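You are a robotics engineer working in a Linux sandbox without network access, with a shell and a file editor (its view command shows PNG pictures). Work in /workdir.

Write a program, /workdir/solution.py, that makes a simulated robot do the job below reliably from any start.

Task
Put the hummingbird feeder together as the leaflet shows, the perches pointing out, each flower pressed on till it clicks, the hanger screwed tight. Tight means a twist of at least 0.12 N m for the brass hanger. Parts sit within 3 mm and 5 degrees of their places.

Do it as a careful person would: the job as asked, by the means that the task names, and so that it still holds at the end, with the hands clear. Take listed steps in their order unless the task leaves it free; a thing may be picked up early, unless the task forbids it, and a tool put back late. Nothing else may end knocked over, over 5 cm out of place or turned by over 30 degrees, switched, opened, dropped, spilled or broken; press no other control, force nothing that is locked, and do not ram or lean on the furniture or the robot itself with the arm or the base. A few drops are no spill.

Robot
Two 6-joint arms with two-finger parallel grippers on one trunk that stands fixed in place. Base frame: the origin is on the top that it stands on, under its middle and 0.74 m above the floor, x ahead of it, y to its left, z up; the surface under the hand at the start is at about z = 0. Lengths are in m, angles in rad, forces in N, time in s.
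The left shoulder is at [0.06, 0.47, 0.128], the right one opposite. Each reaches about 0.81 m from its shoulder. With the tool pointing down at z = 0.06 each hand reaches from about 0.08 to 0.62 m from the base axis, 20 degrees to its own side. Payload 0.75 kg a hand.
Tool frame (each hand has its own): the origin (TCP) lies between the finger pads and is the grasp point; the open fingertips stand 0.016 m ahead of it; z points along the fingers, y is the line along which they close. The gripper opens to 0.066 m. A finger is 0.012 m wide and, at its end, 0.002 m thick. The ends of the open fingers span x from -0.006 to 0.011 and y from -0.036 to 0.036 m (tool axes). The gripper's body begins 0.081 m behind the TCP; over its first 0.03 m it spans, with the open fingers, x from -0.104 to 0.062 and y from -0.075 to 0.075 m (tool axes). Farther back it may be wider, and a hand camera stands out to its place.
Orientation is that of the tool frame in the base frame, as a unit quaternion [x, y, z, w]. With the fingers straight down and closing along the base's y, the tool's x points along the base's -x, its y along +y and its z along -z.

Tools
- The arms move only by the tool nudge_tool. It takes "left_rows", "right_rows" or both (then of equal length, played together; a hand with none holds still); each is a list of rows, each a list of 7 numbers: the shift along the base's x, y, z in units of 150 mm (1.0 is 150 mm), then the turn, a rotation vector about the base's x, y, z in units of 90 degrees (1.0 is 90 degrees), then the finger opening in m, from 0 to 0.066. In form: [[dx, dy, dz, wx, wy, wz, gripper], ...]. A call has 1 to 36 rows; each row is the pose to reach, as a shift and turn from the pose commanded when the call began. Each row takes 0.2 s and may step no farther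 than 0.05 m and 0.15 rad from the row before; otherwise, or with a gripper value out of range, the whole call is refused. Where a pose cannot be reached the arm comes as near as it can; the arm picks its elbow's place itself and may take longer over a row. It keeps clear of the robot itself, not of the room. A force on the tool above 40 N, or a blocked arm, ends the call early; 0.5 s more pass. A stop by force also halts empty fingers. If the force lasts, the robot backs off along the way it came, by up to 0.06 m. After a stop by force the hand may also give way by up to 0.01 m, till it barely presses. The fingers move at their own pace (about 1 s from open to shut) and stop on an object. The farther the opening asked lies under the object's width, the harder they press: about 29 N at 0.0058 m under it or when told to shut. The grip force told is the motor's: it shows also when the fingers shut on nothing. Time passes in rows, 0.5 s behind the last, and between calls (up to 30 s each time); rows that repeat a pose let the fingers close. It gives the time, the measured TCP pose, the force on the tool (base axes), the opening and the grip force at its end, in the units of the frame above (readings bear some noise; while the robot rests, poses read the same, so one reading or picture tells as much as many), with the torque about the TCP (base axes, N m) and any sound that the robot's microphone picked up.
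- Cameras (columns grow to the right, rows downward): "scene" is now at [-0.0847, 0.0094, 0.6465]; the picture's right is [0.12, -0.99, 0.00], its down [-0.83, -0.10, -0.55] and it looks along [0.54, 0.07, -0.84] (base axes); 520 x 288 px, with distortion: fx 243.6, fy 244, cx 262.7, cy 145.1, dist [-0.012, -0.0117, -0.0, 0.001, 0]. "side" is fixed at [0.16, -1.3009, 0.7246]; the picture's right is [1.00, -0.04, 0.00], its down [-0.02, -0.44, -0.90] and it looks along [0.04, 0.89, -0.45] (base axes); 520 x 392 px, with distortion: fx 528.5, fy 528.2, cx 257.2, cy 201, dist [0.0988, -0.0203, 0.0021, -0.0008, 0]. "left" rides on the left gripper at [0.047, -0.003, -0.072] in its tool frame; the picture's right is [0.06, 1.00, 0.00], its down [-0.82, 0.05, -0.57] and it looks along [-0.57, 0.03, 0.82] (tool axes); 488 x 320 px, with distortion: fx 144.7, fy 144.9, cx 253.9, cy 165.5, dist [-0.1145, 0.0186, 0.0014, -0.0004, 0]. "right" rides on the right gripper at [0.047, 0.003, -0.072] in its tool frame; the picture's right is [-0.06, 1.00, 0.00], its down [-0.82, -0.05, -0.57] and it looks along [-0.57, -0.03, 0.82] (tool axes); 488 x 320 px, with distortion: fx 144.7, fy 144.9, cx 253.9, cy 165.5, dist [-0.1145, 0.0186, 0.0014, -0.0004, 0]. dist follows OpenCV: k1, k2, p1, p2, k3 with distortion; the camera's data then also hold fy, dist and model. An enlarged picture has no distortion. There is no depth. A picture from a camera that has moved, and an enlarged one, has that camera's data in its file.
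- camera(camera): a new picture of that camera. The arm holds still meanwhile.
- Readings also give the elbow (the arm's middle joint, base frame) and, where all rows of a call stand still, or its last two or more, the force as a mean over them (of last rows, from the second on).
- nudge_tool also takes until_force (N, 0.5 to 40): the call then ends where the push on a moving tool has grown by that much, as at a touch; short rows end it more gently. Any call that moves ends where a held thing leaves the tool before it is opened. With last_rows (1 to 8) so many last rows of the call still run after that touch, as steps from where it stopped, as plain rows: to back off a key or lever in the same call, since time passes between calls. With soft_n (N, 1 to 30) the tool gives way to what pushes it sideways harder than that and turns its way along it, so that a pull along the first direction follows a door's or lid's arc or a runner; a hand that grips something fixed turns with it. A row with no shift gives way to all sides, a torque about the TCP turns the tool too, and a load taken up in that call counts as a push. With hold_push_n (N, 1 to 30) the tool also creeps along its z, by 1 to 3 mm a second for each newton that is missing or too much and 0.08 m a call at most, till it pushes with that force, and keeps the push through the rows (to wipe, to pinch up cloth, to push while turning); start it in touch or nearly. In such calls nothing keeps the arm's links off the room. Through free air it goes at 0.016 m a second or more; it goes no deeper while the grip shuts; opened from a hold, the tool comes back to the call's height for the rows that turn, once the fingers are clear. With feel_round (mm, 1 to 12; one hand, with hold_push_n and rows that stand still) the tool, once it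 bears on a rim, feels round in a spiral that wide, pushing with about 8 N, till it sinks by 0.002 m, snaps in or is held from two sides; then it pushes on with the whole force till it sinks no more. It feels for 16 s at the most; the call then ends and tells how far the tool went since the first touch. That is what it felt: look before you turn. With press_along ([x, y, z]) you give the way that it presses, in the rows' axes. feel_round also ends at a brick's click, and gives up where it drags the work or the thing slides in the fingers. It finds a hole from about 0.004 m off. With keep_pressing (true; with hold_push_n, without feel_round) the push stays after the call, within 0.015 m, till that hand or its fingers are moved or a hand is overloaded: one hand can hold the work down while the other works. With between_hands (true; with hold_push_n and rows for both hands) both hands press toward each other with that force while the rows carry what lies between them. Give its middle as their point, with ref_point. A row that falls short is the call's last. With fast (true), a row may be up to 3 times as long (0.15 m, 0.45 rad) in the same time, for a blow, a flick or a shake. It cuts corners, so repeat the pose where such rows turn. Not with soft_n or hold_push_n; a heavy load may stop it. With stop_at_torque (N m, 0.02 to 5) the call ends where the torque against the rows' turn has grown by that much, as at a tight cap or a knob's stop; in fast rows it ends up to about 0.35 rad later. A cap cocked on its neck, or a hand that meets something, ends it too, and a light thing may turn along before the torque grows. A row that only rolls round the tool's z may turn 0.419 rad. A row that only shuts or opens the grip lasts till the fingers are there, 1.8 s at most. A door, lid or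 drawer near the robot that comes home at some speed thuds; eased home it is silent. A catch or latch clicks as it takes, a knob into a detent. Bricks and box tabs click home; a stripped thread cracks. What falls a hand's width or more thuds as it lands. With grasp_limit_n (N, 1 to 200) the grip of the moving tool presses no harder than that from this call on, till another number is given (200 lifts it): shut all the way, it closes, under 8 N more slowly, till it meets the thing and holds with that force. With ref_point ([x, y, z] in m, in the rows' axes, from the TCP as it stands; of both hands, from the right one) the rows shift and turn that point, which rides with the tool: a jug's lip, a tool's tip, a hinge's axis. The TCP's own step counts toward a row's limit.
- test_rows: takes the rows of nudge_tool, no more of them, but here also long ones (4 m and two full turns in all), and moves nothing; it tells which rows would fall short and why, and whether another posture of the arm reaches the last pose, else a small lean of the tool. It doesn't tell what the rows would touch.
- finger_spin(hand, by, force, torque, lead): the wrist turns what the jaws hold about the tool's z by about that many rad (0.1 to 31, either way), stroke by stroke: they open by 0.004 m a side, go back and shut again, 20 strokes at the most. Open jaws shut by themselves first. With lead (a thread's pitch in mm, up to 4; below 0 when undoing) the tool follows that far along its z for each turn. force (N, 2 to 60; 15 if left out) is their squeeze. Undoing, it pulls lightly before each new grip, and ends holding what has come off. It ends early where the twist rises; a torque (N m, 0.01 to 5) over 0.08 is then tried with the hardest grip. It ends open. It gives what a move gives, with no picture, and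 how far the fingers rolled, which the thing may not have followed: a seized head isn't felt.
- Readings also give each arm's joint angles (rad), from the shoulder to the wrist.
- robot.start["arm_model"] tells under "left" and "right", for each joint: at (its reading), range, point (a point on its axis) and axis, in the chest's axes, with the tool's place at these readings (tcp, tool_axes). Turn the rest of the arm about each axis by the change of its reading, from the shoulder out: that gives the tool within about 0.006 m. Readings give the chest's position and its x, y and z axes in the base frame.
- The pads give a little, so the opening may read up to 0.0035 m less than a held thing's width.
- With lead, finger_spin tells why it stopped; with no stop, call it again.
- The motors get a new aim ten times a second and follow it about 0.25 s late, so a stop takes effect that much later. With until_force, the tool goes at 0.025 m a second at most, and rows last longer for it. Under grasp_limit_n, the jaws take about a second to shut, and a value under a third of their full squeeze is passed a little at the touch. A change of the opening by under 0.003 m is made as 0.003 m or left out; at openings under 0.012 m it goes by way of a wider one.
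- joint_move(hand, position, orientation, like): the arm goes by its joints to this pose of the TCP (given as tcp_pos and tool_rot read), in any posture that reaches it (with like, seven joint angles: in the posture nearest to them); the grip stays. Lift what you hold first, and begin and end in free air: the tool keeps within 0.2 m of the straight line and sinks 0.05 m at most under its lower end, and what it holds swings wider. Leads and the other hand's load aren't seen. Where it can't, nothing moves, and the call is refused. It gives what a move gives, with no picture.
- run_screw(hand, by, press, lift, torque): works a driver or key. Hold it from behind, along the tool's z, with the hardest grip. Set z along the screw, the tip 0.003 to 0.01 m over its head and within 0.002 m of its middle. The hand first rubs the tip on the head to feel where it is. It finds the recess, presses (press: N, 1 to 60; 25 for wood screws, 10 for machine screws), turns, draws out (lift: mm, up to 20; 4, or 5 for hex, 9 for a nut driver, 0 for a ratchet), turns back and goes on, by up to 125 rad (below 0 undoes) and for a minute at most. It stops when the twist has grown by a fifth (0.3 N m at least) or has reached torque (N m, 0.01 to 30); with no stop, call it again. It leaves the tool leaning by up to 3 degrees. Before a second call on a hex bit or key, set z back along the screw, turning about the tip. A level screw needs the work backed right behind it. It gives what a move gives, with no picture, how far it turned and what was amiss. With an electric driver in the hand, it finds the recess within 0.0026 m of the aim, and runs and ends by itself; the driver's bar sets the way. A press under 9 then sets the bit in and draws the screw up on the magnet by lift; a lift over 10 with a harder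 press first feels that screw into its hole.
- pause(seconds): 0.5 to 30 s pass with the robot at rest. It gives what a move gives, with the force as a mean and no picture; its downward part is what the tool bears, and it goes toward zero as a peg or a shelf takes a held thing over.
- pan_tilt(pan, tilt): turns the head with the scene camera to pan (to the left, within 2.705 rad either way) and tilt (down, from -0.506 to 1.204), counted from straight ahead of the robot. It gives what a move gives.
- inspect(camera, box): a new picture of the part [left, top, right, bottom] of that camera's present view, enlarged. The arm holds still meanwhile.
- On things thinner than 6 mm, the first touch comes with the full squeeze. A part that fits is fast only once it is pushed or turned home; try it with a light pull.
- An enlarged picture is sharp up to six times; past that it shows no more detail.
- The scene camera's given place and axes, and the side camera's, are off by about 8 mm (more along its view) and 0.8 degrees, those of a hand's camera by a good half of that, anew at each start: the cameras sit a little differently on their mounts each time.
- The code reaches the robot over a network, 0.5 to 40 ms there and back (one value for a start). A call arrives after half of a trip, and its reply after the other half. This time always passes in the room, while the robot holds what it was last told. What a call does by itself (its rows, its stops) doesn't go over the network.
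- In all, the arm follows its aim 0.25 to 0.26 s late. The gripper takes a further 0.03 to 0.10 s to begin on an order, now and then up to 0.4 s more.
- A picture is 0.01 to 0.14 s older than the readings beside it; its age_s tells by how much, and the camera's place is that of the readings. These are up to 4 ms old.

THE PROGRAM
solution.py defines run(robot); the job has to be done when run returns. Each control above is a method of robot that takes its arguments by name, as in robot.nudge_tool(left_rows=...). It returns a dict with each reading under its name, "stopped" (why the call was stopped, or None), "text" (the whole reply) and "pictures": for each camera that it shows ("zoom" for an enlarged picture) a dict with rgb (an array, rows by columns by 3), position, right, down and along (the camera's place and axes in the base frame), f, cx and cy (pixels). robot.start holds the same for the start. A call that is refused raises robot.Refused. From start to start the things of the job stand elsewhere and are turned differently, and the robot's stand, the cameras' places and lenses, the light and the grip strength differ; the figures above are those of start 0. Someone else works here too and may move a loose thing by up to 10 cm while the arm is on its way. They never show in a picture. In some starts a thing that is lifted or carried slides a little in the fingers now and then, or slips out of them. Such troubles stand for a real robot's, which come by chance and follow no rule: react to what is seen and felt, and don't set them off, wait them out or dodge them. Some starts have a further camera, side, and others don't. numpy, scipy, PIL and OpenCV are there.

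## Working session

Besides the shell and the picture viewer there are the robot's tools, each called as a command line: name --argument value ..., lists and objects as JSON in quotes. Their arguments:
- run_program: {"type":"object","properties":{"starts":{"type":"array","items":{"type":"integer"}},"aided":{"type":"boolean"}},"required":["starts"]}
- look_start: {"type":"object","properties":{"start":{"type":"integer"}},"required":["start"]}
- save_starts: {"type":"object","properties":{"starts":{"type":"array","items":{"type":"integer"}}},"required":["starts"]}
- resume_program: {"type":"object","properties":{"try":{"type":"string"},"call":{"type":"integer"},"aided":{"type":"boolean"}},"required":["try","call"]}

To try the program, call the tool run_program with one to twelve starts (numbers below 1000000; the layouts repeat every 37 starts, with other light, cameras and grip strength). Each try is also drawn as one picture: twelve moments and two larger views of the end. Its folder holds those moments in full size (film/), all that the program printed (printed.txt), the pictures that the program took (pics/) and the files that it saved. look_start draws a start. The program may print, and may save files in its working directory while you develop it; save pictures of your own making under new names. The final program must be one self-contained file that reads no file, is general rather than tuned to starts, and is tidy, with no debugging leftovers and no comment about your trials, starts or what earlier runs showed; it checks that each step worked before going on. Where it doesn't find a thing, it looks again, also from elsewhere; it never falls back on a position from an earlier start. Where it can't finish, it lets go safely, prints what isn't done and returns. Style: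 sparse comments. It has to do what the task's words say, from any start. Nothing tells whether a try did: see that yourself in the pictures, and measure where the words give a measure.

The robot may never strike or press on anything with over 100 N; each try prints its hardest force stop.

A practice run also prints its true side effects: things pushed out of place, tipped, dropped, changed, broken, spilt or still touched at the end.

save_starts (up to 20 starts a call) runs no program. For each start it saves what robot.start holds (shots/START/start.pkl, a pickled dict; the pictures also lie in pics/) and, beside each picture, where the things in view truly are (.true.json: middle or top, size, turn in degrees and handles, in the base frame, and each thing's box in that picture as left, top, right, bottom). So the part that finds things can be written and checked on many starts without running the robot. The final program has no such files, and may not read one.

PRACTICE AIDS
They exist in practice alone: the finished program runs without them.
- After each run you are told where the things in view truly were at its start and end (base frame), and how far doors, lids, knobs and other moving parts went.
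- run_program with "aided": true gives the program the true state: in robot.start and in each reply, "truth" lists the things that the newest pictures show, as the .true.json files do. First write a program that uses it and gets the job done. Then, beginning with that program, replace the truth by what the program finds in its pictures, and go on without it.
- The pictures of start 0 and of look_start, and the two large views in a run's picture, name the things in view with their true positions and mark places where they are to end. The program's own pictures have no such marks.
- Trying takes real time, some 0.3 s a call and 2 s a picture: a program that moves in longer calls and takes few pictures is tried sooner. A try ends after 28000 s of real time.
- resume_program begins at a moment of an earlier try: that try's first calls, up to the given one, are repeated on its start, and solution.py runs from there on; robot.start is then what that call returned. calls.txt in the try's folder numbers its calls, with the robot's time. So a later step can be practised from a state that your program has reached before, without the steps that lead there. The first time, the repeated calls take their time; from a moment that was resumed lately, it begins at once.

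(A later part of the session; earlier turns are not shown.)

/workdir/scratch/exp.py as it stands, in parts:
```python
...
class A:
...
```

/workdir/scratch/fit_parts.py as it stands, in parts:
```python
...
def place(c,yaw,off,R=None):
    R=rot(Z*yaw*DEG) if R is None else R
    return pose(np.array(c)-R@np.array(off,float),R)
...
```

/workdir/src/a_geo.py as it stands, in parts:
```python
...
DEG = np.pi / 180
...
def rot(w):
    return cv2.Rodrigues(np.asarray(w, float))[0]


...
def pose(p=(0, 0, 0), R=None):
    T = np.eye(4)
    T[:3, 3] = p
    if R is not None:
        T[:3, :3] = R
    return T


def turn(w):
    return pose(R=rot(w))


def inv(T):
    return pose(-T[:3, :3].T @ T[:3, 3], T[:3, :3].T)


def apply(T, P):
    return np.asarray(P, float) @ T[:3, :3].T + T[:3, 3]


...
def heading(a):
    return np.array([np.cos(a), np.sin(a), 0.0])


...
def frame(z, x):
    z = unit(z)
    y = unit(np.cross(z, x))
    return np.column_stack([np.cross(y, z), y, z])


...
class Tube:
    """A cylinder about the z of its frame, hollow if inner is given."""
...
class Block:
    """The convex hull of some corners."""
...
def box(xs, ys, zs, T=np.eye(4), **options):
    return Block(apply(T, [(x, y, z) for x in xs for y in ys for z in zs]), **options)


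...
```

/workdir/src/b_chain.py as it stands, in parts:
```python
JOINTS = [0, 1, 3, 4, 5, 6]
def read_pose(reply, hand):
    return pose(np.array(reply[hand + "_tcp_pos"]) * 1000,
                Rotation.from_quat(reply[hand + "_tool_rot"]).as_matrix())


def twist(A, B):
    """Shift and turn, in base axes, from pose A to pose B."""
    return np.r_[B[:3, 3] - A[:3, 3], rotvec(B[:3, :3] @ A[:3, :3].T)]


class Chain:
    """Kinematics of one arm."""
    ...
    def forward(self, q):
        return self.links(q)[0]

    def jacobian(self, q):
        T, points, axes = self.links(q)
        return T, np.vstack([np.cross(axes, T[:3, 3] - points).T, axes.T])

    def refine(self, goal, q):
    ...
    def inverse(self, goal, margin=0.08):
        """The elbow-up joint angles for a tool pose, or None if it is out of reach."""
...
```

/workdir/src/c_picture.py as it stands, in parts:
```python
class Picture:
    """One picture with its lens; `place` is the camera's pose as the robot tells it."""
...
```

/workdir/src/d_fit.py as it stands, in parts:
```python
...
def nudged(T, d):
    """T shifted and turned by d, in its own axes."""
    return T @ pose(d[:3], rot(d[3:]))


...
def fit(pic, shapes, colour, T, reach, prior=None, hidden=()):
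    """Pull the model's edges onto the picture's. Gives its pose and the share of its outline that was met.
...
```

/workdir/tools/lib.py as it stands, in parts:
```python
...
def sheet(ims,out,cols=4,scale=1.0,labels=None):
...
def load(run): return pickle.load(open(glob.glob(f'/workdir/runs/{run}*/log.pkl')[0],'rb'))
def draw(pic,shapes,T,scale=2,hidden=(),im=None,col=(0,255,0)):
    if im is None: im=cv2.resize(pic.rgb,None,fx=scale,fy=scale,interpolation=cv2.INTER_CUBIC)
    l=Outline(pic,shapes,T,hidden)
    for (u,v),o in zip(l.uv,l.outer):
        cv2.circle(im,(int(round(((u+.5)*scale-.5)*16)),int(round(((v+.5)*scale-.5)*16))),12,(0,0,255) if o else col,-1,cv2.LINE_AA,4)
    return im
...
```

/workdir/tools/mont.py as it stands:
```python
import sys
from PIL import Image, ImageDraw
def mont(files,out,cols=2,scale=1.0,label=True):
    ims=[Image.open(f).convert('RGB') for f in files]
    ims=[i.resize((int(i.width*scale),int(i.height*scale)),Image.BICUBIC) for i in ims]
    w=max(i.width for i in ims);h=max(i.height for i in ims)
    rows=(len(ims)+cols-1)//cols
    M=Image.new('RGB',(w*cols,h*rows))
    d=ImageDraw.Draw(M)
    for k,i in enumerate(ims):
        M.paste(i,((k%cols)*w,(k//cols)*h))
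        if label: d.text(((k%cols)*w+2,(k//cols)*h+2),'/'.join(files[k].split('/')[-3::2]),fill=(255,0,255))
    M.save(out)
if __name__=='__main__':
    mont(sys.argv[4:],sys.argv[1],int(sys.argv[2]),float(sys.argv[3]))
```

run_program --starts '[0]'

```text
start 0: the program ran to its end; ended at 390 s after 321 calls; force stops 0; side effects: none; picture: runs/006_start0/film.png
truly, at the start (base frame, m): nectar basin middle [0.201, 0.066, 0.047], turned 49.0 degrees; feeder perch middle [0.188, 0.275, 0.018], turned -79.0 degrees; feeder perch middle [0.157, 0.366, 0.013], turned -83.0 degrees; feeder perch middle [0.268, 0.243, 0.018], turned 90.0 degrees; feeder perch middle [0.219, 0.363, 0.018], turned 8.0 degrees; basin gasket middle [0.391, 0.264, 0.015], turned -90.0 degrees; feeder cover middle [0.394, -0.262, 0.027], turned 5.0 degrees; bee guard middle [0.347, -0.094, 0.023], turned -14.0 degrees; bee guard middle [0.409, -0.082, 0.013], turned -71.0 degrees; bee guard middle [0.283, -0.195, 0.023], turned -50.0 degrees; bee guard middle [0.283, -0.297, 0.023], turned 88.0 degrees; ant moat middle [0.355, 0.382, 0.023], turned -90.0 degrees; feeder flower middle [0.157, -0.08, 0.011], turned 173.0 degrees; feeder flower middle [0.135, -0.159, 0.011], turned -98.0 degrees; feeder flower middle [0.15, -0.263, 0.014], turned -83.0 degrees; feeder flower middle [0.184, -0.343, 0.014], turned 8.0 degrees
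truly, at the end (base frame, m): nectar basin middle [0.201, 0.066, 0.047], turned 49.0 degrees; feeder perch middle [0.188, 0.275, 0.018], turned -79.0 degrees; feeder perch middle [0.157, 0.366, 0.013], turned -83.0 degrees; feeder perch middle [0.268, 0.243, 0.018], turned 90.0 degrees; feeder perch middle [0.219, 0.363, 0.018], turned 8.0 degrees; basin gasket middle [0.391, 0.264, 0.015], turned -90.0 degrees; feeder cover middle [0.394, -0.262, 0.027], turned 5.0 degrees; bee guard middle [0.347, -0.094, 0.023], turned -14.0 degrees; bee guard middle [0.409, -0.082, 0.013], turned -71.0 degrees; bee guard middle [0.283, -0.195, 0.023], turned -50.0 degrees; bee guard middle [0.283, -0.297, 0.023], turned 88.0 degrees; ant moat middle [0.355, 0.382, 0.023], turned -90.0 degrees; feeder flower middle [0.157, -0.08, 0.011], turned 173.0 degrees; feeder flower middle [0.135, -0.159, 0.011], turned -98.0 degrees; feeder flower middle [0.15, -0.263, 0.014], turned -83.0 degrees; feeder flower middle [0.184, -0.343, 0.014], turned 8.0 degrees
t: 2.2
left_tcp_pos: [0.1966, 0.15, 0.1112]
left_tool_rot: [0.677, 0.735, 0.006, -0.012]
left_contact_force: [3.4, -5.7, -0.6]
left_torque: [0.02, 0.06, 0.07]
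left_finger_gap: 0.066
left_finger_force: 0.1
left_joint angles: [1.168, 0.054, 0.0, 1.904, -0.002, 1.211, -0.321]
left_elbow: [0.09, 0.4, 0.4241]
right_tcp_pos: [0.3056, -0.2853, 0.2824]
right_tool_rot: [-0.002, 1.0, -0.004, -0.008]
right_contact_force: [1.2, 0.8, 0.9]
right_torque: [-0.05, 0.07, 0.03]
right_finger_gap: 0.066
right_finger_force: 0.1
right_joint angles: [0.644, -0.147, 0.0, 1.555, 0.002, 1.752, 0.641]
right_elbow: [0.0721, -0.461, 0.434]
chest position: [-0.0001, -0.0, 0.1281]
chest axes: [[1.0, 0.0, 0.0], [0.0, 1.0, 0.0], [0.0, 0.0, 1.0]]
head pan, tilt: [0.124, 0.993]
```

```bash
cd /workdir; cat > scratch/t3.py <<'E'
exec(open('/workdir/tools/lib.py').read())
S,L=load('006'); C=Chain(S,'left')
np.set_printoptions(precision=1,linewidth=220)
for e in L:
    if 'pic' in e: continue
    r=e['r']; qc=C.inverse(e['cmd']); q=np.array(r['left_joint angles'])[JOINTS]
    T,J=C.jacobian(q); J[:3]/=1000
    tau=J.T@np.r_[r['left_contact_force'],r['left_torque']]
    if e['tag']=='in': q0=qc
    if e['tag'].startswith('stair'):
        j=int(e['tag'][-1]); print(e['tag'],'%6.1f %6.1f  tau %5.2f'%((qc-q0)[j]*1000,(q-q0)[j]*1000,tau[j]),(q-qc)*1000, twist(C.forward(q0),read_pose(r,'left'))[:3]) if j<3 or 1 else 0
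    else: print(e['tag'],(q-qc)*1000,twist(e['cmd'],read_pose(r,'left'))[:3],(tau*10),r['t'])
E
python3 scratch/t3.py > scratch/o.txt; grep -v stair scratch/o.txt; grep stair[012] scratch/o.txt | awk 'NR%1==0' | cut -c1-120
```

```text
jm [-4.8 25.8 -2.  -1.7  2.8  7.9] [ 1.6  1.  -8.8] [ -3.8   1.4 -18.5  -1.  -12.7   0.7] 2.2
in [-3.8 -0.3  2.3  0.3  4.7  3.8] [ 0.4  1.9 -0.5] [  0.2  -8.4 -10.3   0.4  -1.6   0.4] 4.1
dither0 [ 0.4 13.8 10.1  0.3  0.8  1. ] [-2.2  4.6 -7.2] [0.4 3.4 2.7 0.9 0.9 0.4] 178.0
dither0 [-2.1 12.1 10.4  2.3  4.2  0.5] [-1.8  5.5 -7.6] [ 1.7  4.9 14.4  0.8  7.   0.4] 181.3
dither0 [-0.9 14.7  8.7 -4.7  2.2 -0.2] [-0.9  4.5 -7.6] [ 2.3  0.4  2.6  1.   2.  -0.3] 184.6
dither0 [ 0.3 17.3 10.3 -2.7  1.1  2.9] [-1.5  4.7 -8.8] [-1.7  3.   0.1 -0.9 -1.9 -0.4] 187.9
dither0 [ 4.2 15.4 10.3 -1.7 -2.   2.9] [-2.6  3.8 -8.1] [-2.   5.9 -5.6 -0.  -5.3  0.3] 191.2
dither0 [-2.   9.3 17.4 -1.7 -2.1 -1.3] [-1.8  6.5 -7.7] [-2.4  2.   5.8 -0.9  2.7 -0.1] 194.6
dither0 [-0.1 12.8  8.3  0.3 -4.4  0.6] [-1.3  2.5 -6.7] [  2.4  -2.3 -12.7   1.5  -6.    0.2] 197.9
dither0 [-3.7 10.3 11.7  0.3  1.6 -0. ] [-1.   5.5 -6.7] [-5.3  3.5 10.1 -3.9  4.5 -1.1] 201.2
dither1 [ 0.7 12.6 11.7 -1.7 -0.6  0.3] [-2.2  4.5 -7.2] [-0.6  2.4  4.4 -0.5  1.1  0. ] 206.9
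dither1 [-3.5 16.1  5.8 -1.7  3.7  0.2] [ 0.2  4.3 -7. ] [ 0.1  2.3 -3.2  1.1 -2.6  0.7] 212.6
dither1 [ 2.9 11.1 12.2 -1.7 -1.7  3.6] [-2.8  3.9 -6.9] [-2.8 -1.9 -4.9 -1.4 -1.7 -0. ] 218.3
dither1 [ 2.6 14.8  9.   0.3  3.9 -0.8] [-2.6  4.  -7.3] [-2.1  5.3  1.2 -0.3 -1.6  0.7] 224.0
dither1 [ 3.1 10.1 10.3 -1.7  0.3  0.8] [-2.3  3.4 -6. ] [ 2.2  5.  11.4  1.1  4.6  0. ] 229.7
dither1 [ 0.9 14.3  3.2  0.3  1.1 -1.5] [-1.1  1.5 -6. ] [ -0.1  -2.4 -12.8   0.5  -6.1   0.3] 235.4
dither1 [-1.9 14.   5.6  2.3 -1.  -8.3] [-0.8  2.7 -6.3] [-2.9  4.6  4.9 -1.3  0.4 -0.2] 241.1
dither1 [ 2.7 17.8  8.4 -1.7 -2.6  5.4] [-2.1  3.4 -8.1] [ 0.3  1.2 -6.8  0.5 -4.3  0.4] 246.8
dither2 [ 1.4 12.9  9.8  0.3 -1.   3.1] [-1.9  4.  -7.1] [1.8 1.8 4.7 0.4 2.4 0. ] 252.6
dither2 [ 3.4 14.7 12.   0.3  0.9  2. ] [-2.8  4.4 -7.9] [ 0.6  7.6 10.7  1.2  3.7  0.7] 258.2
dither2 [ 3.  15.4 11.  -1.7 -0.8  3.7] [-2.4  4.2 -8.5] [ 1.7  3.8  2.1  1.5 -1.3  0.3] 263.9
dither2 [ 2.4 16.6  9.8  0.3 -0.7  3.1] [-2.2  3.5 -7.7] [-0.4 -1.9 -6.2  0.5 -2.2  0.4] 269.7
dither2 [-0.  11.2 11.3 -1.7 -1.8  1.6] [-1.4  4.1 -6.9] [ 0.7  0.7 -2.9  0.5 -2.4  0.1] 275.4
dither2 [ 1.4 10.5  5.7  0.3  3.5 -3. ] [-1.7  3.2 -5.5] [ 2.9  2.2  4.7  1.3  1.4 -0.3] 281.1
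dither2 [-0.2 18.9  7.2  2.3 -2.4 -0.6] [-1.5  2.9 -8.6] [ -4.1  -3.3 -14.1  -1.1  -6.8   0.8] 286.8
dither2 [ 0.6 16.2  6.5  0.3 -1.  -0.7] [-1.2  3.3 -7. ] [-1.5  1.4 -5.3 -0.5 -3.2  0.1] 292.5
dither3 [-2.8 16.9 11.9  2.3  1.9 -1.1] [-1.5  5.5 -8.6] [-1.4  6.4 10.8 -0.9  4.  -0.3] 298.2
dither3 [-0.2 14.5 14.1 -1.7  1.   2.5] [-2.   5.5 -8.1] [-0.   8.3 15.3 -0.2  6.1 -0.5] 303.9
dither3 [ 2.5 14.7 12.4  0.3  2.5 -0.8] [-3.1  5.  -8.3] [ 1.9  5.5  1.8  1.1 -0.7 -0.1] 309.6
dither3 [ 3.  15.7 10.8  0.3 -5.8  0.7] [-2.3  3.2 -8. ] [-3.   3.7  2.1 -0.8 -1.3  0.5] 315.4
dither3 [ 3.8 16.1 10.2  0.3 -5.6  1.4] [-2.4  2.6 -7.6] [ 5.   1.9 -5.9  2.8 -5.4  0.4] 321.1
dither3 [ 0.4 10.7  7.7 -1.7 -2.8  0.1] [-1.6  2.8 -6.1] [-1.5  1.7  3.6 -0.6  1.3 -0.1] 326.8
dither3 [ 2.9 14.9  7.1  0.3  1.7 -1.4] [-2.1  3.4 -7. ] [-0.6  0.5 -4.3 -0.4 -2.5 -0.5] 332.5
dither3 [ 1.  12.3 11.8 -2.7 -1.4 -2.4] [-1.4  4.5 -7.2] [ 1.8  1.4  7.3  0.2  3.  -0.4] 338.2
approach0 [ 4.8  7.1 -6.3 -2.7  8.8  0.4] [-0.6 -0.6 -0.8] [ 2.1 -8.7 -8.4  0.8 -0.6 -0.2] 339.5
approach0 [ 0.6  0.6  0.6 -2.7  6.4 -0.7] [-0.1  1.5 -0.4] [-1.3 -6.2 -4.3 -1.5  0.8 -0.6] 340.8
approach0 [ 3.6  6.4 -2.9 -2.7  5.1  2.3] [-0.3 -0.1 -1.5] [ -1.  -11.1 -11.5  -0.4  -1.8   0.4] 342.1
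approach0 [-0.7  9.1 -1.4 -2.7 -0.  -2. ] [ 0.9  0.5 -3.2] [  0.1  -7.4 -10.7  -0.4  -2.7  -0.5] 343.4
approach0 [ 4.4 10.7 -2.7 -2.7 -1.4  3.1] [-0.6 -0.7 -3.5] [ 3.7 -8.9 -8.4  1.9 -0.7  0.3] 344.7
approach0 [-3.8  5.3  0.  -2.7  2.3 -3.1] [ 1.2  1.  -1.9] [  1.6  -8.5 -11.4   0.5  -2.5  -0.1] 346.0
approach0 [-5.3  2.2  0.5 -2.7  5.  -4.7] [ 1.3  1.8 -0.9] [-0.7 -8.5 -8.9 -0.9 -1.1 -0.6] 347.3
approach0 [ 3.6  0.4  2.6 -2.7  2.7  4.2] [-1.7  1.5 -1.2] [ 5.5 -6.6 -5.8  2.7 -0.1  0.3] 348.6
approach1 [-2.   7.4 -3.5 -2.7  2.7  0.6] [ 1.2  0.3 -2. ] [-0.7 -9.7 -9.3 -0.4 -0.6 -0. ] 351.1
approach1 [ 4.1  4.9 -1.2 -2.7  4.   4.7] [-1.   0.1 -1.3] [ 2.1 -7.1 -8.3  1.5 -1.2  0.6] 353.6
approach1 [ 5.2  7.4 -2.6 -2.7  1.8  4.9] [-1.8 -0.7 -2.1] [ 2.5 -6.7 -6.9  1.5 -0.7  0.4] 356.2
approach1 [ 1.2  5.   2.5 -1.7  1.2  0.9] [-0.6  0.9 -2.4] [ 1.8 -6.2 -7.9 -0.2 -1.1 -0.8] 358.7
approach1 [ 1.7  6.5  0.4 -1.7  0.8  1.3] [-0.9  0.7 -2.4] [  2.5 -10.4  -9.9   0.8  -0.9  -0.5] 361.2
approach1 [ 1.7  3.3  4.6 -1.7  0.8  1.3] [-1.1  1.1 -2.3] [-0.7 -5.9 -7.1 -0.4 -1.2 -0.1] 363.7
approach1 [ 5.1  3.1  3.2 -1.7  2.3  1.8] [-2.1  0.6 -1.3] [-1.4 -6.4 -4.6  0.3  0.9  0.8] 366.2
approach1 [-2.6  3.   2.2 -1.7  1.5  0. ] [ 0.8  1.9 -1.7] [-3.8 -8.7 -8.3 -2.2 -0.5 -0.4] 368.7
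creep [-2.6  4.   4.2 -1.7  1.5  0. ] [ 0.5  2.1 -2.4] [-2.1 -9.9 -8.1 -1.6  0.1 -0.3] 372.2
creep [-2.6  4.   4.2 -1.7  1.5  0. ] [ 0.2  2.4 -2.9] [-0.6 -2.3 -4.2 -0.9 -1.3 -0.4] 375.7
creep [-2.6  4.   6.2 -1.7  1.5  0. ] [-0.1  2.6 -3.3] [-1.  -4.5 -4.4 -1.  -0.5 -0.3] 379.2
creep [-0.6  6.   7.2 -1.7  1.5  0. ] [-0.3  2.8 -3.6] [-1.4 -6.6 -7.2 -0.9 -1.  -0.4] 382.7
creep [-0.6  6.   7.2 -1.7  1.5  0. ] [-0.7  3.2 -4. ] [ 0.2 -3.6 -2.9 -0.3  0.1 -0.4] 386.2
creep [-0.6  6.   7.2 -1.7  1.5  0. ] [-0.9  3.3 -4.2] [-0.1 -3.  -2.6 -0.1 -0.4 -0.1] 389.7
stair0    3.0   -3.8  tau -0.50 [-6.8  1.7  2.3  0.3  2.7  3.8] [ 0.3  1.5 -1.4]
stair0    6.0    0.2  tau -0.29 [-5.8  2.7  2.3  0.3  2.7  3.8] [-0.5  1.5 -1.6]
stair0    9.0    2.2  tau -0.12 [-6.8  2.7  4.3  2.3 -0.3 -1.2] [-1.4  0.9 -2.2]
stair0   12.0    3.2  tau -0.25 [-8.8  2.7  4.3  2.3 -0.3 -3.2] [-2.   0.8 -2.5]
stair0   15.0    7.2  tau -0.05 [-7.8  2.7  4.3  2.3 -0.3 -3.2] [-2.8  0.5 -2.5]
stair0   18.0    9.2  tau -0.26 [-8.8  2.7  4.3  2.3 -0.3 -3.2] [-3.7  0.4 -2.8]
stair0   21.0   10.2  tau  0.11 [-10.8   2.7   5.3   3.3  -0.3  -3.2] [-4.9  0.1 -2.6]
stair0   24.0   17.2  tau  0.04 [-6.8  2.7  5.3 -1.7 -0.3  2.8] [-6.3 -0.5 -2.9]
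stair0   27.0   17.2  tau -0.38 [-9.8  2.7  5.3  0.3 -0.3  0.8] [-6.8 -0.6 -3. ]
stair0   30.0   23.2  tau -0.14 [-6.8  6.7  5.3  0.3 -0.3  0.8] [-8.2 -0.9 -3.7]
stair0   27.0   23.2  tau -0.34 [-3.8  6.7  5.3  2.3 -0.3 -1.2] [-8.4 -0.8 -4. ]
stair0   24.0   23.2  tau -0.25 [-0.8  6.7  5.3  2.3 -0.3 -3.2] [-8.4 -0.7 -4.2]
stair0   21.0   23.2  tau -0.08 [ 2.2  6.7  5.3 -4.7  0.7 -1.2] [-7.7  0.1 -4.1]
stair0   18.0   23.2  tau  0.23 [ 5.2  6.7  5.3 -1.7 -0.3 -1.2] [-8.1 -0.4 -4.1]
stair0   15.0   23.2  tau  0.25 [ 8.2  8.7  5.3 -1.7 -0.3 -1.2] [-8.1 -0.4 -4.2]
stair0   12.0   19.2  tau  0.41 [ 7.2  8.7  5.3 -1.7 -0.3 -1.2] [-7.2 -0.  -4.2]
stair0    9.0   14.2  tau  0.04 [ 5.2  8.7  5.3  2.3 -0.3 -3.2] [-5.7  0.4 -4.6]
stair0    6.0   12.2  tau  0.09 [ 6.2  8.7  5.3 -2.7  6.7  0.8] [-4.8  2.  -4.3]
stair0    3.0   12.2  tau -0.03 [ 9.2  8.7  5.3 -2.7  6.7  0.8] [-4.7  2.  -4.3]
stair0    0.0    7.2  tau  0.47 [7.2 8.7 5.3 0.3 6.7 0.8] [-3.3  2.4 -4.5]
stair0   -3.0    3.2  tau -0.07 [6.2 8.7 5.3 0.3 4.7 0.8] [-2.4  2.8 -4.7]
stair0   -6.0    0.2  tau  0.28 [6.2 9.7 5.3 0.3 2.7 0.8] [-1.3  3.  -4.9]
stair0   -9.0   -1.8  tau  0.56 [ 7.2  9.7  5.3 -2.7  2.7 -1.2] [-0.1  3.2 -4.8]
stair0  -12.0   -3.8  tau -0.00 [ 8.2  9.7  5.3 -2.7  2.7 -1.2] [ 0.3  3.4 -4.9]
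stair0  -15.0   -6.8  tau  0.06 [ 8.2  9.7  5.3 -1.7  2.7 -1.2] [ 1.2  4.  -4.9]
stair0  -18.0  -10.8  tau  0.31 [ 7.2  9.7  5.3 -1.7  2.7 -3.2] [ 2.5  4.4 -5. ]
stair0  -21.0  -13.8  tau  0.00 [ 7.2  9.7  5.3 -1.7  2.7 -3.2] [ 3.2  5.  -4.9]
stair0  -24.0  -18.8  tau  0.49 [ 5.2  9.7  5.3  2.3  2.7 -3.2] [ 4.7  5.8 -5.1]
stair0  -27.0  -20.8  tau -0.13 [ 6.2  9.7  5.3  0.3  2.7 -3.2] [ 5.4  5.9 -5.1]
stair0  -30.0  -24.8  tau  0.37 [ 5.2  9.7  5.3  0.3  0.7 -3.2] [ 6.3  6.5 -5. ]
stair0  -27.0  -24.8  tau -0.07 [ 2.2  9.7  7.3  0.3  0.7 -3.2] [ 6.4  6.5 -5. ]
stair0  -24.0  -24.8  tau  0.07 [-0.8  9.7  7.3  0.3  0.7  0.8] [ 6.4  6.5 -5. ]
stair0  -21.0  -24.8  tau  0.01 [-3.8  9.7  7.3  0.3  0.7  2.8] [ 6.4  6.5 -5.1]
stair0  -18.0  -22.8  tau -0.51 [-4.8  9.7  7.3 -2.7 -0.3  2.8] [ 6.4  6.2 -5.1]
stair0  -15.0  -20.8  tau -0.21 [-5.8  9.7  7.3  0.3 -0.3  0.8] [ 5.5  5.7 -5.1]
stair0  -12.0  -20.8  tau  0.07 [-8.8  9.7  7.3  2.3 -0.3  0.8] [ 5.1  5.5 -5.2]
stair0   -9.0  -15.8  tau  0.02 [-6.8  9.7  7.3  2.3 -0.3  0.8] [ 3.7  5.  -5.2]
stair0   -6.0  -10.8  tau -0.56 [-4.8  9.7  7.3 -1.7 -0.3  3.8] [ 2.5  4.5 -5.1]
stair0   -3.0  -10.8  tau -0.40 [-7.8  9.7  7.3  2.3  0.7  2.8] [ 1.1  4.2 -5.4]
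stair0    0.0   -8.8  tau -0.13 [-8.8  9.7  7.3  2.3  0.7  2.8] [ 1.   4.2 -5.4]
stair1    3.0    9.7  tau -0.27 [-8.8  6.7  7.3  2.3 -2.3  2.8] [ 0.8  3.6 -5.2]
stair1    6.0    9.7  tau  0.08 [-4.8  3.7  7.3 -2.7  0.7  2.8] [ 0.3  4.1 -5.8]
stair1    9.0   15.7  tau -0.26 [-4.8  6.7  7.3  0.3  2.7  0.8] [-0.3  4.5 -7.2]
stair1   12.0   15.7  tau -0.29 [-3.8  3.7  7.3  0.3  0.7  0.8] [-0.3  4.3 -7.2]
stair1   15.0   18.7  tau  0.18 [-3.8  3.7  7.3  0.3  0.7  0.8] [-0.6  4.5 -8.6]
stair1   18.0   20.7  tau -0.37 [-3.8  2.7  7.3  2.3  0.7  0.8] [-0.7  4.5 -9. ]
stair1   21.0   22.7  tau -0.17 [-3.8  1.7  7.3  2.3  2.7 -4.2] [-0.8  4.5 -9.2]
stair1   24.0   22.7  tau -0.54 [-3.8 -1.3  7.3  2.3  0.7 -4.2] [-0.8  4.6 -9.9]
stair1   27.0   27.7  tau -0.33 [-3.8  0.7  7.3  3.3  0.7 -4.2] [ -1.5   4.7 -11.3]
stair1   30.0   36.7  tau -0.05 [-3.8  6.7  7.3 -1.7  0.7  0.8] [ -0.7   5.8 -14.3]
stair1   27.0   36.7  tau  0.13 [-3.8  9.7  7.3  0.3  2.7  2.8] [ -1.3   5.7 -14.7]
stair1   24.0   36.7  tau -0.21 [-3.8 12.7  7.3  0.3  4.7  2.8] [ -1.3   5.7 -14.7]
stair1   21.0   36.7  tau  0.01 [-3.8 15.7  7.3  0.3 -0.3  2.8] [ -1.    4.9 -14.7]
stair1   18.0   36.7  tau  0.41 [-3.8 18.7  7.3  0.3  0.7  2.8] [ -1.2   5.4 -14.6]
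stair1   15.0   36.7  tau  0.64 [-3.8 21.7  7.3 -1.7  2.7  2.8] [ -1.2   5.7 -14.4]
stair1   12.0   36.7  tau  0.45 [-3.8 24.7  7.3 -1.7  0.7  2.8] [ -1.    5.2 -14.4]
stair1    9.0   30.7  tau  0.50 [-3.8 21.7  7.3 -1.7  2.7  0.8] [ -1.    5.3 -12.8]
stair1    6.0   30.7  tau  0.45 [-3.8 24.7  7.3 -1.7  4.7  0.8] [ -1.1   5.5 -12.3]
stair1    3.0   23.7  tau  0.42 [-1.8 20.7  7.3 -1.7  4.7  0.8] [ -1.1   5.1 -10.3]
stair1   -0.0   22.7  tau  0.29 [-1.8 22.7  7.3 -1.7  0.7  0.8] [-0.8  4.4 -9.6]
stair1   -3.0   22.7  tau  0.49 [-1.8 25.7  7.3 -1.7  0.7  0.8] [-0.8  4.3 -9.5]
stair1   -6.0   16.7  tau  0.34 [-1.8 22.7  7.3 -1.7  0.7  0.8] [-0.7  3.9 -7.8]
stair1   -9.0   15.7  tau  0.44 [-1.8 24.7  7.3 -1.7  0.7  0.8] [-0.7  3.8 -7.3]
stair1  -12.0   13.7  tau  0.40 [-1.8 25.7  7.3  0.3 -2.3  0.8] [-0.3  3.1 -6.9]
stair1  -15.0    9.7  tau  0.48 [-1.8 24.7  7.3 -1.7  2.7  0.8] [-0.4  3.6 -5.3]
stair1  -18.0    6.7  tau  0.53 [-1.8 24.7  7.3 -1.7  2.7  0.8] [-0.4  3.5 -4.1]
stair1  -21.0    4.7  tau  0.84 [-1.8 25.7  7.3  0.3  2.7  0.8] [-0.5  3.6 -3.8]
stair1  -24.0   -0.3  tau  0.68 [-1.8 23.7  7.3  0.3  2.7  0.8] [-0.2  3.2 -1.9]
stair1  -27.0   -2.3  tau  0.82 [-1.8 24.7  7.3  0.3  2.7  0.8] [-0.3  3.  -1. ]
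stair1  -30.0   -2.3  tau  0.75 [-1.8 27.7  7.3  0.3  6.7  0.8] [-0.4  3.4 -0.8]
stair1  -27.0   -2.3  tau  0.54 [-1.8 24.7  5.3  0.3  4.7  0.8] [-0.3  3.  -0.6]
stair1  -24.0   -2.3  tau  0.58 [-1.8 21.7  5.3  0.3  0.7  0.8] [ 0.   2.3 -0.8]
stair1  -21.0   -4.3  tau  0.23 [-1.8 16.7  5.3  0.3  0.7  0.8] [ 0.   2.3 -0.7]
stair1  -18.0   -4.3  tau  0.41 [-1.8 13.7  7.3 -2.7  0.7  7.8] [ 0.   2.4 -0.7]
stair1  -15.0   -4.3  tau -0.11 [ 0.2 10.7  7.3 -2.7  0.7  7.8] [-0.2  2.6 -0.7]
stair1  -12.0   -4.3  tau  0.03 [0.2 7.7 7.3 0.3 0.7 0.8] [-1.   2.2 -0.8]
stair1   -9.0   -4.3  tau -0.15 [ 0.2  4.7  7.3  0.3 -0.3  0.8] [-0.9  1.8 -0.8]
stair1   -6.0   -0.3  tau  0.03 [0.2 5.7 7.3 2.3 0.7 0.8] [-1.1  2.2 -1.7]
stair1   -3.0   -0.3  tau -0.25 [ 0.2  2.7  7.3  2.3 -0.3  0.8] [-1.   2.1 -1.8]
stair1   -0.0   -0.3  tau -0.74 [ 0.2 -0.3  7.3  2.3 -4.3  0.8] [-0.9  1.5 -2. ]
stair2    3.0    7.3  tau -0.74 [0.2 4.7 4.3 2.3 0.7 0.8] [-1.2  2.8 -3.5]
stair2    6.0    7.3  tau -1.23 [0.2 4.7 1.3 2.3 0.7 0.8] [-1.2  2.7 -3.6]
stair2    9.0   12.3  tau -0.92 [ 0.2  4.7  3.3  2.3 -2.3  0.8] [-1.8  4.2 -4.7]
stair2   12.0   16.3  tau  0.42 [0.2 6.7 4.3 2.3 2.7 0.8] [-2.9  6.1 -6. ]
stair2   15.0   18.3  tau -0.85 [0.2 6.7 3.3 2.3 0.7 0.8] [-2.9  6.2 -6.3]
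stair2   18.0   18.3  tau -1.05 [0.2 6.7 0.3 2.3 0.7 0.8] [-3.   6.3 -6.5]
stair2   21.0   21.3  tau  0.39 [0.2 8.7 0.3 2.3 4.7 0.8] [-3.7  8.7 -8.3]
stair2   24.0   21.3  tau -0.92 [ 0.2  8.7 -2.7  2.3  6.7  0.8] [-3.8  8.9 -8.5]
stair2   27.0   28.3  tau -1.54 [0.2 8.7 1.3 2.3 2.7 0.8] [-4.2 10.3 -9.9]
stair2   30.0   30.3  tau -0.72 [0.2 8.7 0.3 2.3 0.7 0.8] [ -4.5  10.7 -10.4]
stair2   27.0   30.3  tau  0.12 [0.2 8.7 3.3 2.3 4.7 0.8] [ -5.   11.1 -10.6]
stair2   24.0   30.3  tau  0.21 [0.2 8.7 6.3 0.3 0.7 0.8] [ -4.4  11.  -10.5]
stair2   21.0   30.3  tau  0.55 [0.2 8.7 9.3 0.3 0.7 0.8] [ -4.3  11.  -10.5]
stair2   18.0   30.3  tau  1.22 [ 0.2  8.7 12.3 -1.7  4.7  0.8] [ -4.5  11.5 -10.5]
stair2   15.0   30.3  tau  0.56 [ 0.2  8.7 15.3 -1.7  0.7  0.8] [ -4.1  10.8 -10.5]
stair2   12.0   30.3  tau  1.71 [ 0.2  8.7 18.3 -1.7  0.7  0.8] [ -4.1  10.8 -10.4]
stair2    9.0   28.3  tau  1.55 [ 0.2  8.7 19.3 -1.7  0.7  0.8] [ -4.   10.6 -10.3]
stair2    6.0   19.3  tau  1.84 [ 0.2  8.7 13.3 -1.7  6.7  0.8] [-2.8  8.3 -7.8]
stair2    3.0   18.3  tau  1.90 [ 0.2  8.7 15.3 -1.7  6.7  0.8] [-2.7  8.1 -7.7]
stair2    0.0   18.3  tau  1.27 [ 0.2  8.7 18.3 -1.7 -0.3  0.8] [-2.2  6.4 -7.4]
stair2   -3.0   12.3  tau  1.42 [ 0.2  8.7 15.3 -1.7  0.7  0.8] [-1.4  5.2 -6.2]
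stair2   -6.0    9.3  tau  1.38 [ 0.2  8.7 15.3 -1.7  2.7  0.8] [-1.1  4.4 -5.5]
stair2   -9.0    5.3  tau  1.53 [ 0.2  8.7 14.3 -1.7  4.7  0.8] [-1.   3.5 -4.5]
stair2  -12.0    4.3  tau  1.68 [ 0.2  8.7 16.3 -2.7  4.7  0.8] [-0.4  2.9 -4.1]
stair2  -15.0   -1.7  tau  2.20 [ 0.2  8.7 13.3 -2.7  4.7  0.8] [ 0.3  1.1 -2.9]
stair2  -18.0   -4.7  tau  1.56 [ 0.2  8.7 13.3 -2.7  4.7  0.8] [ 1.1 -0.2 -1.8]
stair2  -21.0   -6.7  tau  1.33 [ 0.2  8.7 14.3 -2.7  4.7  0.8] [ 1.4 -0.8 -1.5]
stair2  -24.0  -11.7  tau  2.11 [ 0.2  8.7 12.3 -4.7  4.7  0.8] [ 2.  -2.1 -0.2]
stair2  -27.0  -11.7  tau  1.66 [ 0.2  8.7 15.3 -4.7  4.7  0.8] [ 2.2 -2.2 -0.1]
stair2  -30.0  -20.7  tau  1.59 [ 0.2  9.7  9.3 -2.7  6.7  0.8] [ 2.7 -4.6  1.7]
stair2  -27.0  -20.7  tau  0.11 [0.2 9.7 6.3 2.3 4.7 0.8] [ 2.3 -5.7  1.8]
stair2  -24.0  -20.7  tau -0.75 [ 0.2  9.7  3.3 -1.7 -0.3 -1.2] [ 3.  -6.2  1.9]
stair2  -21.0  -20.7  tau -0.80 [ 0.2  9.7  0.3 -1.7  0.7  0.8] [ 2.7 -5.8  1.8]
stair2  -18.0  -16.7  tau -1.07 [0.2 9.7 1.3 0.3 0.7 0.8] [ 2.3 -4.8  1. ]
stair2  -15.0  -13.7  tau -1.17 [0.2 9.7 1.3 0.3 0.7 0.8] [ 1.5 -4.1  0.3]
stair2  -12.0   -8.7  tau -1.39 [0.2 9.7 3.3 0.3 0.7 0.8] [ 0.7 -2.2 -1.4]
stair2   -9.0   -6.7  tau -0.67 [0.2 9.7 2.3 2.3 2.7 0.8] [ 0.4 -1.5 -1.7]
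stair2   -6.0   -6.7  tau -1.11 [ 0.2  9.7 -0.7  2.3  0.7  0.8] [ 0.3 -1.1 -2.1]
stair2   -3.0    0.3  tau -1.32 [ 0.2  9.7  3.3  2.3 -2.3  0.8] [-0.4  0.3 -3.5]
stair2    0.0    2.3  tau -0.32 [ 0.2  9.7  2.3  3.3 -2.3  0.8] [-0.7  0.6 -3.9]
```

```bash
cd /workdir && cat > src/e_parts.py <<'E'
QUARTERS = [turn(Z * k * np.pi / 2) for k in range(4)]


def hanger_shapes():
    shapes = [Tube(12, 0, 16), Tube(2.3, 16, 50, drawn="s")]
    for k in range(16):
        out = np.array([np.cos(k * np.pi / 8), 0, np.sin(k * np.pi / 8)])
        shapes.append(Tube(2.3, -2.75, 2.75, at=out * 12.6 + Z * 62.6, R=frame(np.cross(out, Y), Y), drawn="s"))
    return shapes


def basin_shapes():
    shapes = [Tube(70, 29, 30, 67, drawn="tT"), Tube(69.8, 1.7, 29, 65, drawn="b"), Tube(65, 1, 3, drawn=""),
              Tube(8, 3, 54, drawn="s"), Tube(2.5, 54, 94, drawn="ts")]
    for T in QUARTERS:
        at = apply(T, [46, 0, 0])
        shapes += [box((66, 92), (-9.05, 9.05), (0.55, 7.5), T), box((79.1, 86.9), (-3.9, 3.9), (7.5, 21.7), T),
                   Tube(8.1, 3, 43.6, at=at, drawn="s"), Tube(5.45, 30, 45.6, at=at, drawn="t")]
    return shapes


SHAPES = dict(
    basin=basin_shapes(),
    perch=[box((-7.35, 7.35), (-7.35, 7.35), (0, 16)), box((-4.45, 4.45), (-4.45, 4.45), (15.99, 16.01), solid=False),
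           box((6.35, 31), (-2.9, 2.9), (0.8, 5.4)), Tube(2.8, -24, 24, at=(31, 0, 3), R=rot(X * np.pi / 2))],
    gasket=[Tube(70, 8.2, 10.5, 62.7, drawn="tbT"), Tube(65, 0, 8.2, 62.7, drawn="bB")],
    cover=[Tube(74.2, 0, 9.5, drawn="tb"), Tube(16, 9.5, 34, 8.4, drawn="tTs")]
    + [Tube(8.2, 0, 9.5, at=apply(T, [46, 0, 0]), solid=False, drawn="t") for T in QUARTERS],
    guard=[Tube(4, 1.5, 15.3, drawn="s"), Tube(3, 0, 2, drawn="b"), Tube(7.45, 15.3, 23.4), Tube(5.5, 20, 24.8, drawn="t")],
    flower=[Tube(11.4, 0, 20, 9.1, drawn="bsB"), Tube(4.5, 20, 20.7, drawn="t", solid=False), Tube(8, 20, 20.6, drawn="")]
    + [Tube(8.85, 20, 22.4, at=9.1 * heading(k * 0.4 * np.pi), drawn="tb") for k in range(5)],
    moat=[Tube(25, 20, 21, 21.8, drawn="tT"), Tube(22, 0, 20, 21, drawn="b"), Tube(21.8, 0, 3, 3.5, drawn=""),
          Tube(8, 3, 25, 3.5, drawn="tTs")],
    hanger=hanger_shapes())
COLOURS = dict(basin="white", perch="red", gasket="teal", cover="red", guard="dark", flower="yellow", moat="green",
               hanger="brass")


def finger_shapes(gap):
    corners = [(x, y, 15.3) for y in (0, 1.5) for x in (8, -2)] + [(x, y, -25) for y in (4, 20) for x in (15.8, -16.6)]
    return [Block([(x, side * (gap / 2 + y), z) for x, y, z in corners], lines=[(0, 1), (0, 2), (0, 4), (2, 6), (1, 5)])
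            for side in (-1, 1)]
E
cat > scratch/t4.py <<'E'
exec(open('/workdir/tools/lib.py').read())
S,L=load('006'); C=Chain(S,'left'); h='left'
M0=inv(read_pose(S,h))@Picture(S['pictures'][h]).place; M0[:3,3]=[47.46,-2.79,-72.23]
M=nudged(M0,np.r_[-0.04,2.84,3.95,np.array([.14,.16,.09])*DEG]); OFF=np.array([0.12,0.37,0.05,-0.87,0.23,2.01])*DEG
W=pose([201,66,0],rot(Z*4*DEG))
P=[e for e in L if 'pic' in e]; ims=[]; A=[];B=[];T_=[]
print({k:v for k,v in P[1]['pic'].items() if k!='rgb'})
for e in P:
    pic=Picture(e['pic']); q=C.refine(pic.place@inv(M0),np.array(e['r'][h+'_joint angles'])[JOINTS]); cam=C.forward(q+OFF)@M
    hid=[(finger_shapes(15),inv(M),2)]
    T,s=fit(pic,SHAPES['basin'],'white',inv(cam)@W,14,hidden=hid,prior=(inv(cam)@W,np.diag([0,0,0,1,1,1])*1e4))
    T,s=fit(pic,SHAPES['basin'],'white',T,5,hidden=hid,prior=(T,np.diag([0,0,0,1,1,1])*1e3))
    ims.append(draw(pic,SHAPES['basin'],T,1.5,hid))
    vis=W@inv(T)@inv(M)
    cam2=C.forward(C.refine(read_pose(e['r'],h),q)+OFF)
    a=twist(vis,cam@inv(M))/np.r_[1,1,1,[1e-3]*3]; b=twist(vis,cam2)/np.r_[1,1,1,[1e-3]*3]
    print(e['tag'],round(s,2),a,b,e['pic']['age_s']); A.append(a);B.append(b)
print(np.std(A[1:],0),np.std(B[1:],0),np.std(np.array(A[1:])-B[1:],0))
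sheet(ims[:2]+ims[-2:],'scratch/a.png',2,1)
E
python3 scratch/t4.py
```

```text
{'position': array([0.19, 0.2 , 0.12]), 'right': array([ 0.99,  0.13, -0.01]), 'down': array([ 0.11, -0.82,  0.56]), 'along': array([ 0.07, -0.55, -0.83]), 'f': 194.1, 'cx': 260.4, 'cy': 206.9, 'age_s': 0.028}
wide 0.39 [-0.72  0.49  6.84 27.64 13.4  -2.61] [-1.07  0.22  6.77 28.22 14.86 -2.5 ] 0.045
dither 0.12 [-1.17 -0.6  -0.25  5.9  -9.95  4.  ] [-1.37 -0.79 -0.23  5.73 -8.48  4.87] 0.028
dither 0.2 [-0.72 -0.7  -0.15  8.29 -8.63 -3.41] [-0.94 -1.03 -0.68  7.7  -7.18 -4.03] 0.021
dither 0.18 [-0.7  -0.52 -0.48 -1.33 -2.57 -3.71] [-0.9  -0.76 -0.59 -0.88 -0.15 -1.97] 0.025
dither 0.21 [ -1.03  -0.8   -0.05  10.86 -10.69   0.9 ] [-1.46 -1.14 -0.34 10.27 -8.19 -0.28] 0.052
dither 0.17 [-0.44 -0.62 -0.41  2.41 -9.29 -9.04] [-0.74 -1.1  -0.81  2.22 -6.14 -9.69] 0.022
dither 0.22 [ -0.94  -0.89  -0.22  15.43 -11.63   2.58] [ -1.46  -1.24  -0.37  15.9  -10.01   2.66] 0.049
dither 0.15 [  0.18   0.43   0.51 -13.22  14.37  -6.16] [ -0.72  -0.01   0.16 -12.87  17.16  -4.91] 0.043
dither 0.22 [ -0.91  -1.16  -0.61   6.8  -13.14   1.35] [ -1.49  -1.18  -0.85   7.78 -10.52  -0.07] 0.036
dither 0.15 [-0.64 -0.56 -0.2   1.44 -4.   -4.24] [-0.8  -0.88 -0.48  2.45 -2.11 -4.42] 0.027
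dither 0.16 [-0.8  -0.57 -0.23  2.57 -3.98 -0.93] [-0.99 -1.07 -0.34  4.06 -1.92 -1.47] 0.052
dither 0.22 [-1.07 -0.59 -0.21  9.36 -7.04  0.72] [-1.4  -1.01 -0.34  8.62 -4.56  0.13] 0.034
dither 0.15 [-0.8  -0.4   0.32  6.55 -7.1   1.34] [-1.23 -0.79  0.05  5.96 -4.99  1.34] 0.049
dither 0.16 [-0.43 -0.37 -0.05 -1.85 -0.81 -8.01] [-0.67 -0.88 -0.29  0.17  2.99 -8.55] 0.041
dither 0.24 [ -0.88  -0.79  -0.3    4.44 -10.72   0.5 ] [-1.42 -1.21 -0.59  6.33 -9.29  0.66] 0.032
dither 0.15 [ 0.09  0.09  0.48 -4.52  6.32 -9.48] [ -0.44  -0.25   0.17  -4.38   9.09 -10.11] 0.024
dither 0.2 [-1.2  -0.53  0.27  7.47 -6.68  4.32] [-1.36 -0.61 -0.14  8.46 -5.2   4.75] 0.039
approach 0.25 [ -0.41   0.24  -0.04 -13.71  -0.33  -1.55] [ -1.1   -0.03  -0.29 -13.86   3.07  -0.53] 0.038
approach 0.27 [ -0.08   0.3    0.18 -12.97  12.12  -5.65] [ -0.54  -0.07   0.02 -13.04  15.15  -4.44] 0.025
approach 0.25 [ -0.48   0.13   0.2  -11.74   3.69  -3.89] [ -1.03   0.01  -0.06 -10.1    5.52  -3.72] 0.033
approach 0.3 [ -0.34   0.3    0.25 -10.65   8.68  -5.06] [-0.5   0.02  0.12 -9.75 10.17 -5.62] 0.03
approach 0.34 [ -0.28   0.29   0.   -12.13   8.29  -5.09] [ -0.73   0.09  -0.01 -11.41   9.44  -4.71] 0.028
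approach 0.18 [-0.31  0.34  0.84 -9.89  8.25 -4.64] [-0.69 -0.09  0.48 -9.75 11.01 -4.47] 0.025
approach 0.29 [ -0.19   0.55   0.6  -10.41  10.76  -4.14] [ -0.69   0.02   0.35 -10.49  13.44  -3.87] 0.023
approach 0.24 [ -0.58   0.29   0.24 -12.68   0.46  -1.  ] [ -0.94   0.2    0.2  -13.01   3.3   -0.12] 0.03
[0.37 0.5  0.36 9.13 8.34 3.84] [0.34 0.5  0.35 9.1  8.53 3.93] [0.19 0.14 0.13 0.8  0.7  0.79]
```

View /workdir/scratch/a.png

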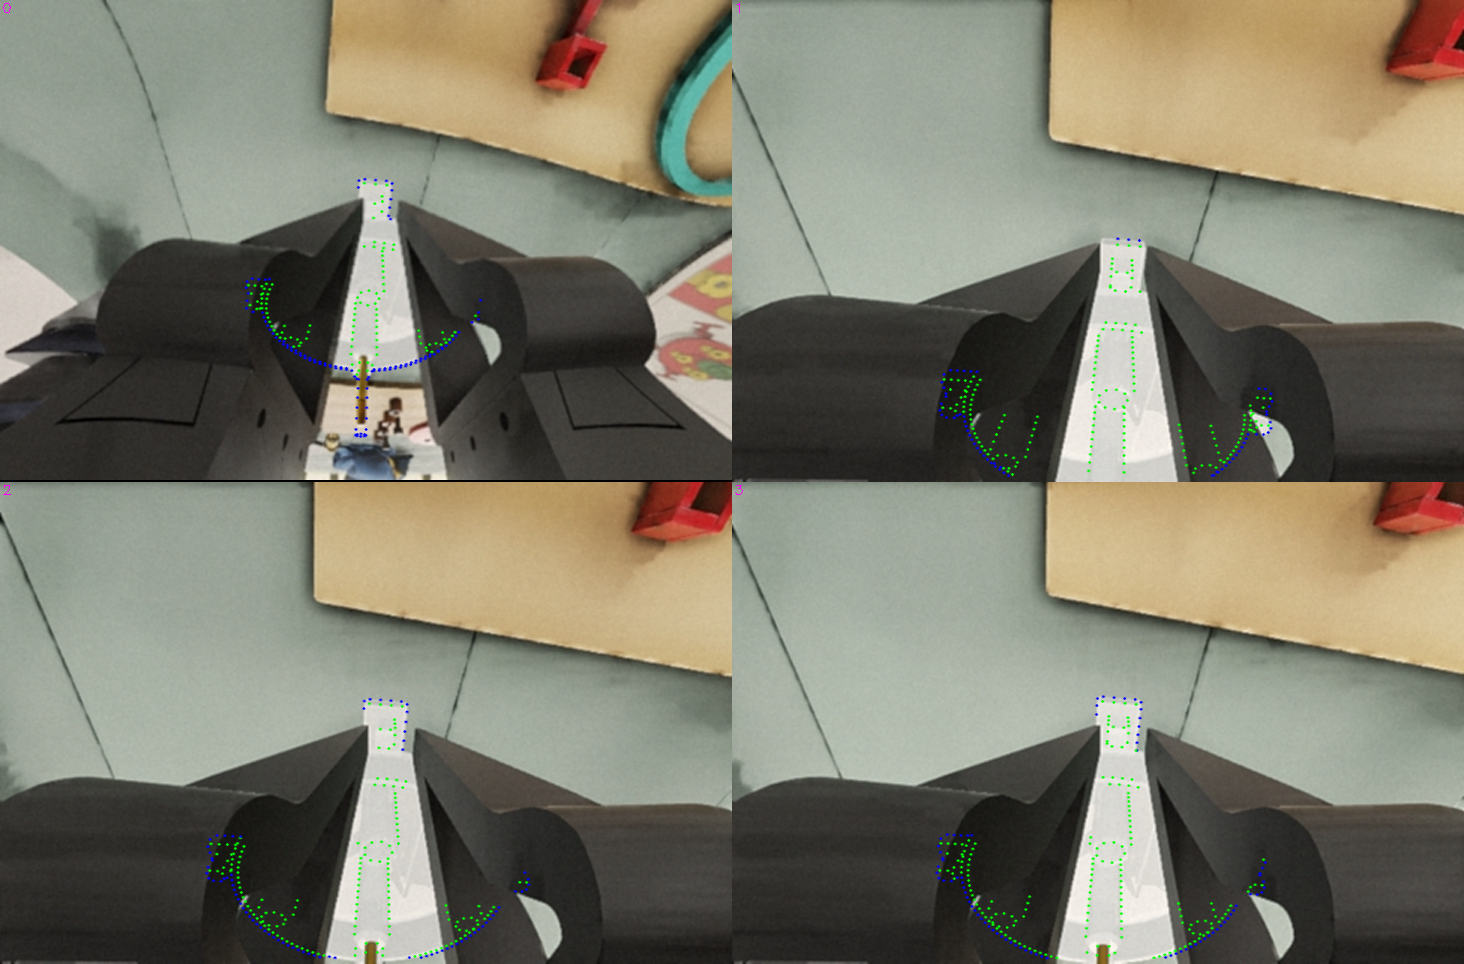

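```bash
cd /workdir
python3 tools/mont.py scratch/a.png 4 0.95 $(for i in $(seq 0 19); do echo shots/$i/pics/000_scene.png; done); python3 tools/mont.py scratch/b.png 4 0.95 $(ls shots/*/pics/000_side.png | head -12)
```

```text
(no output)
```

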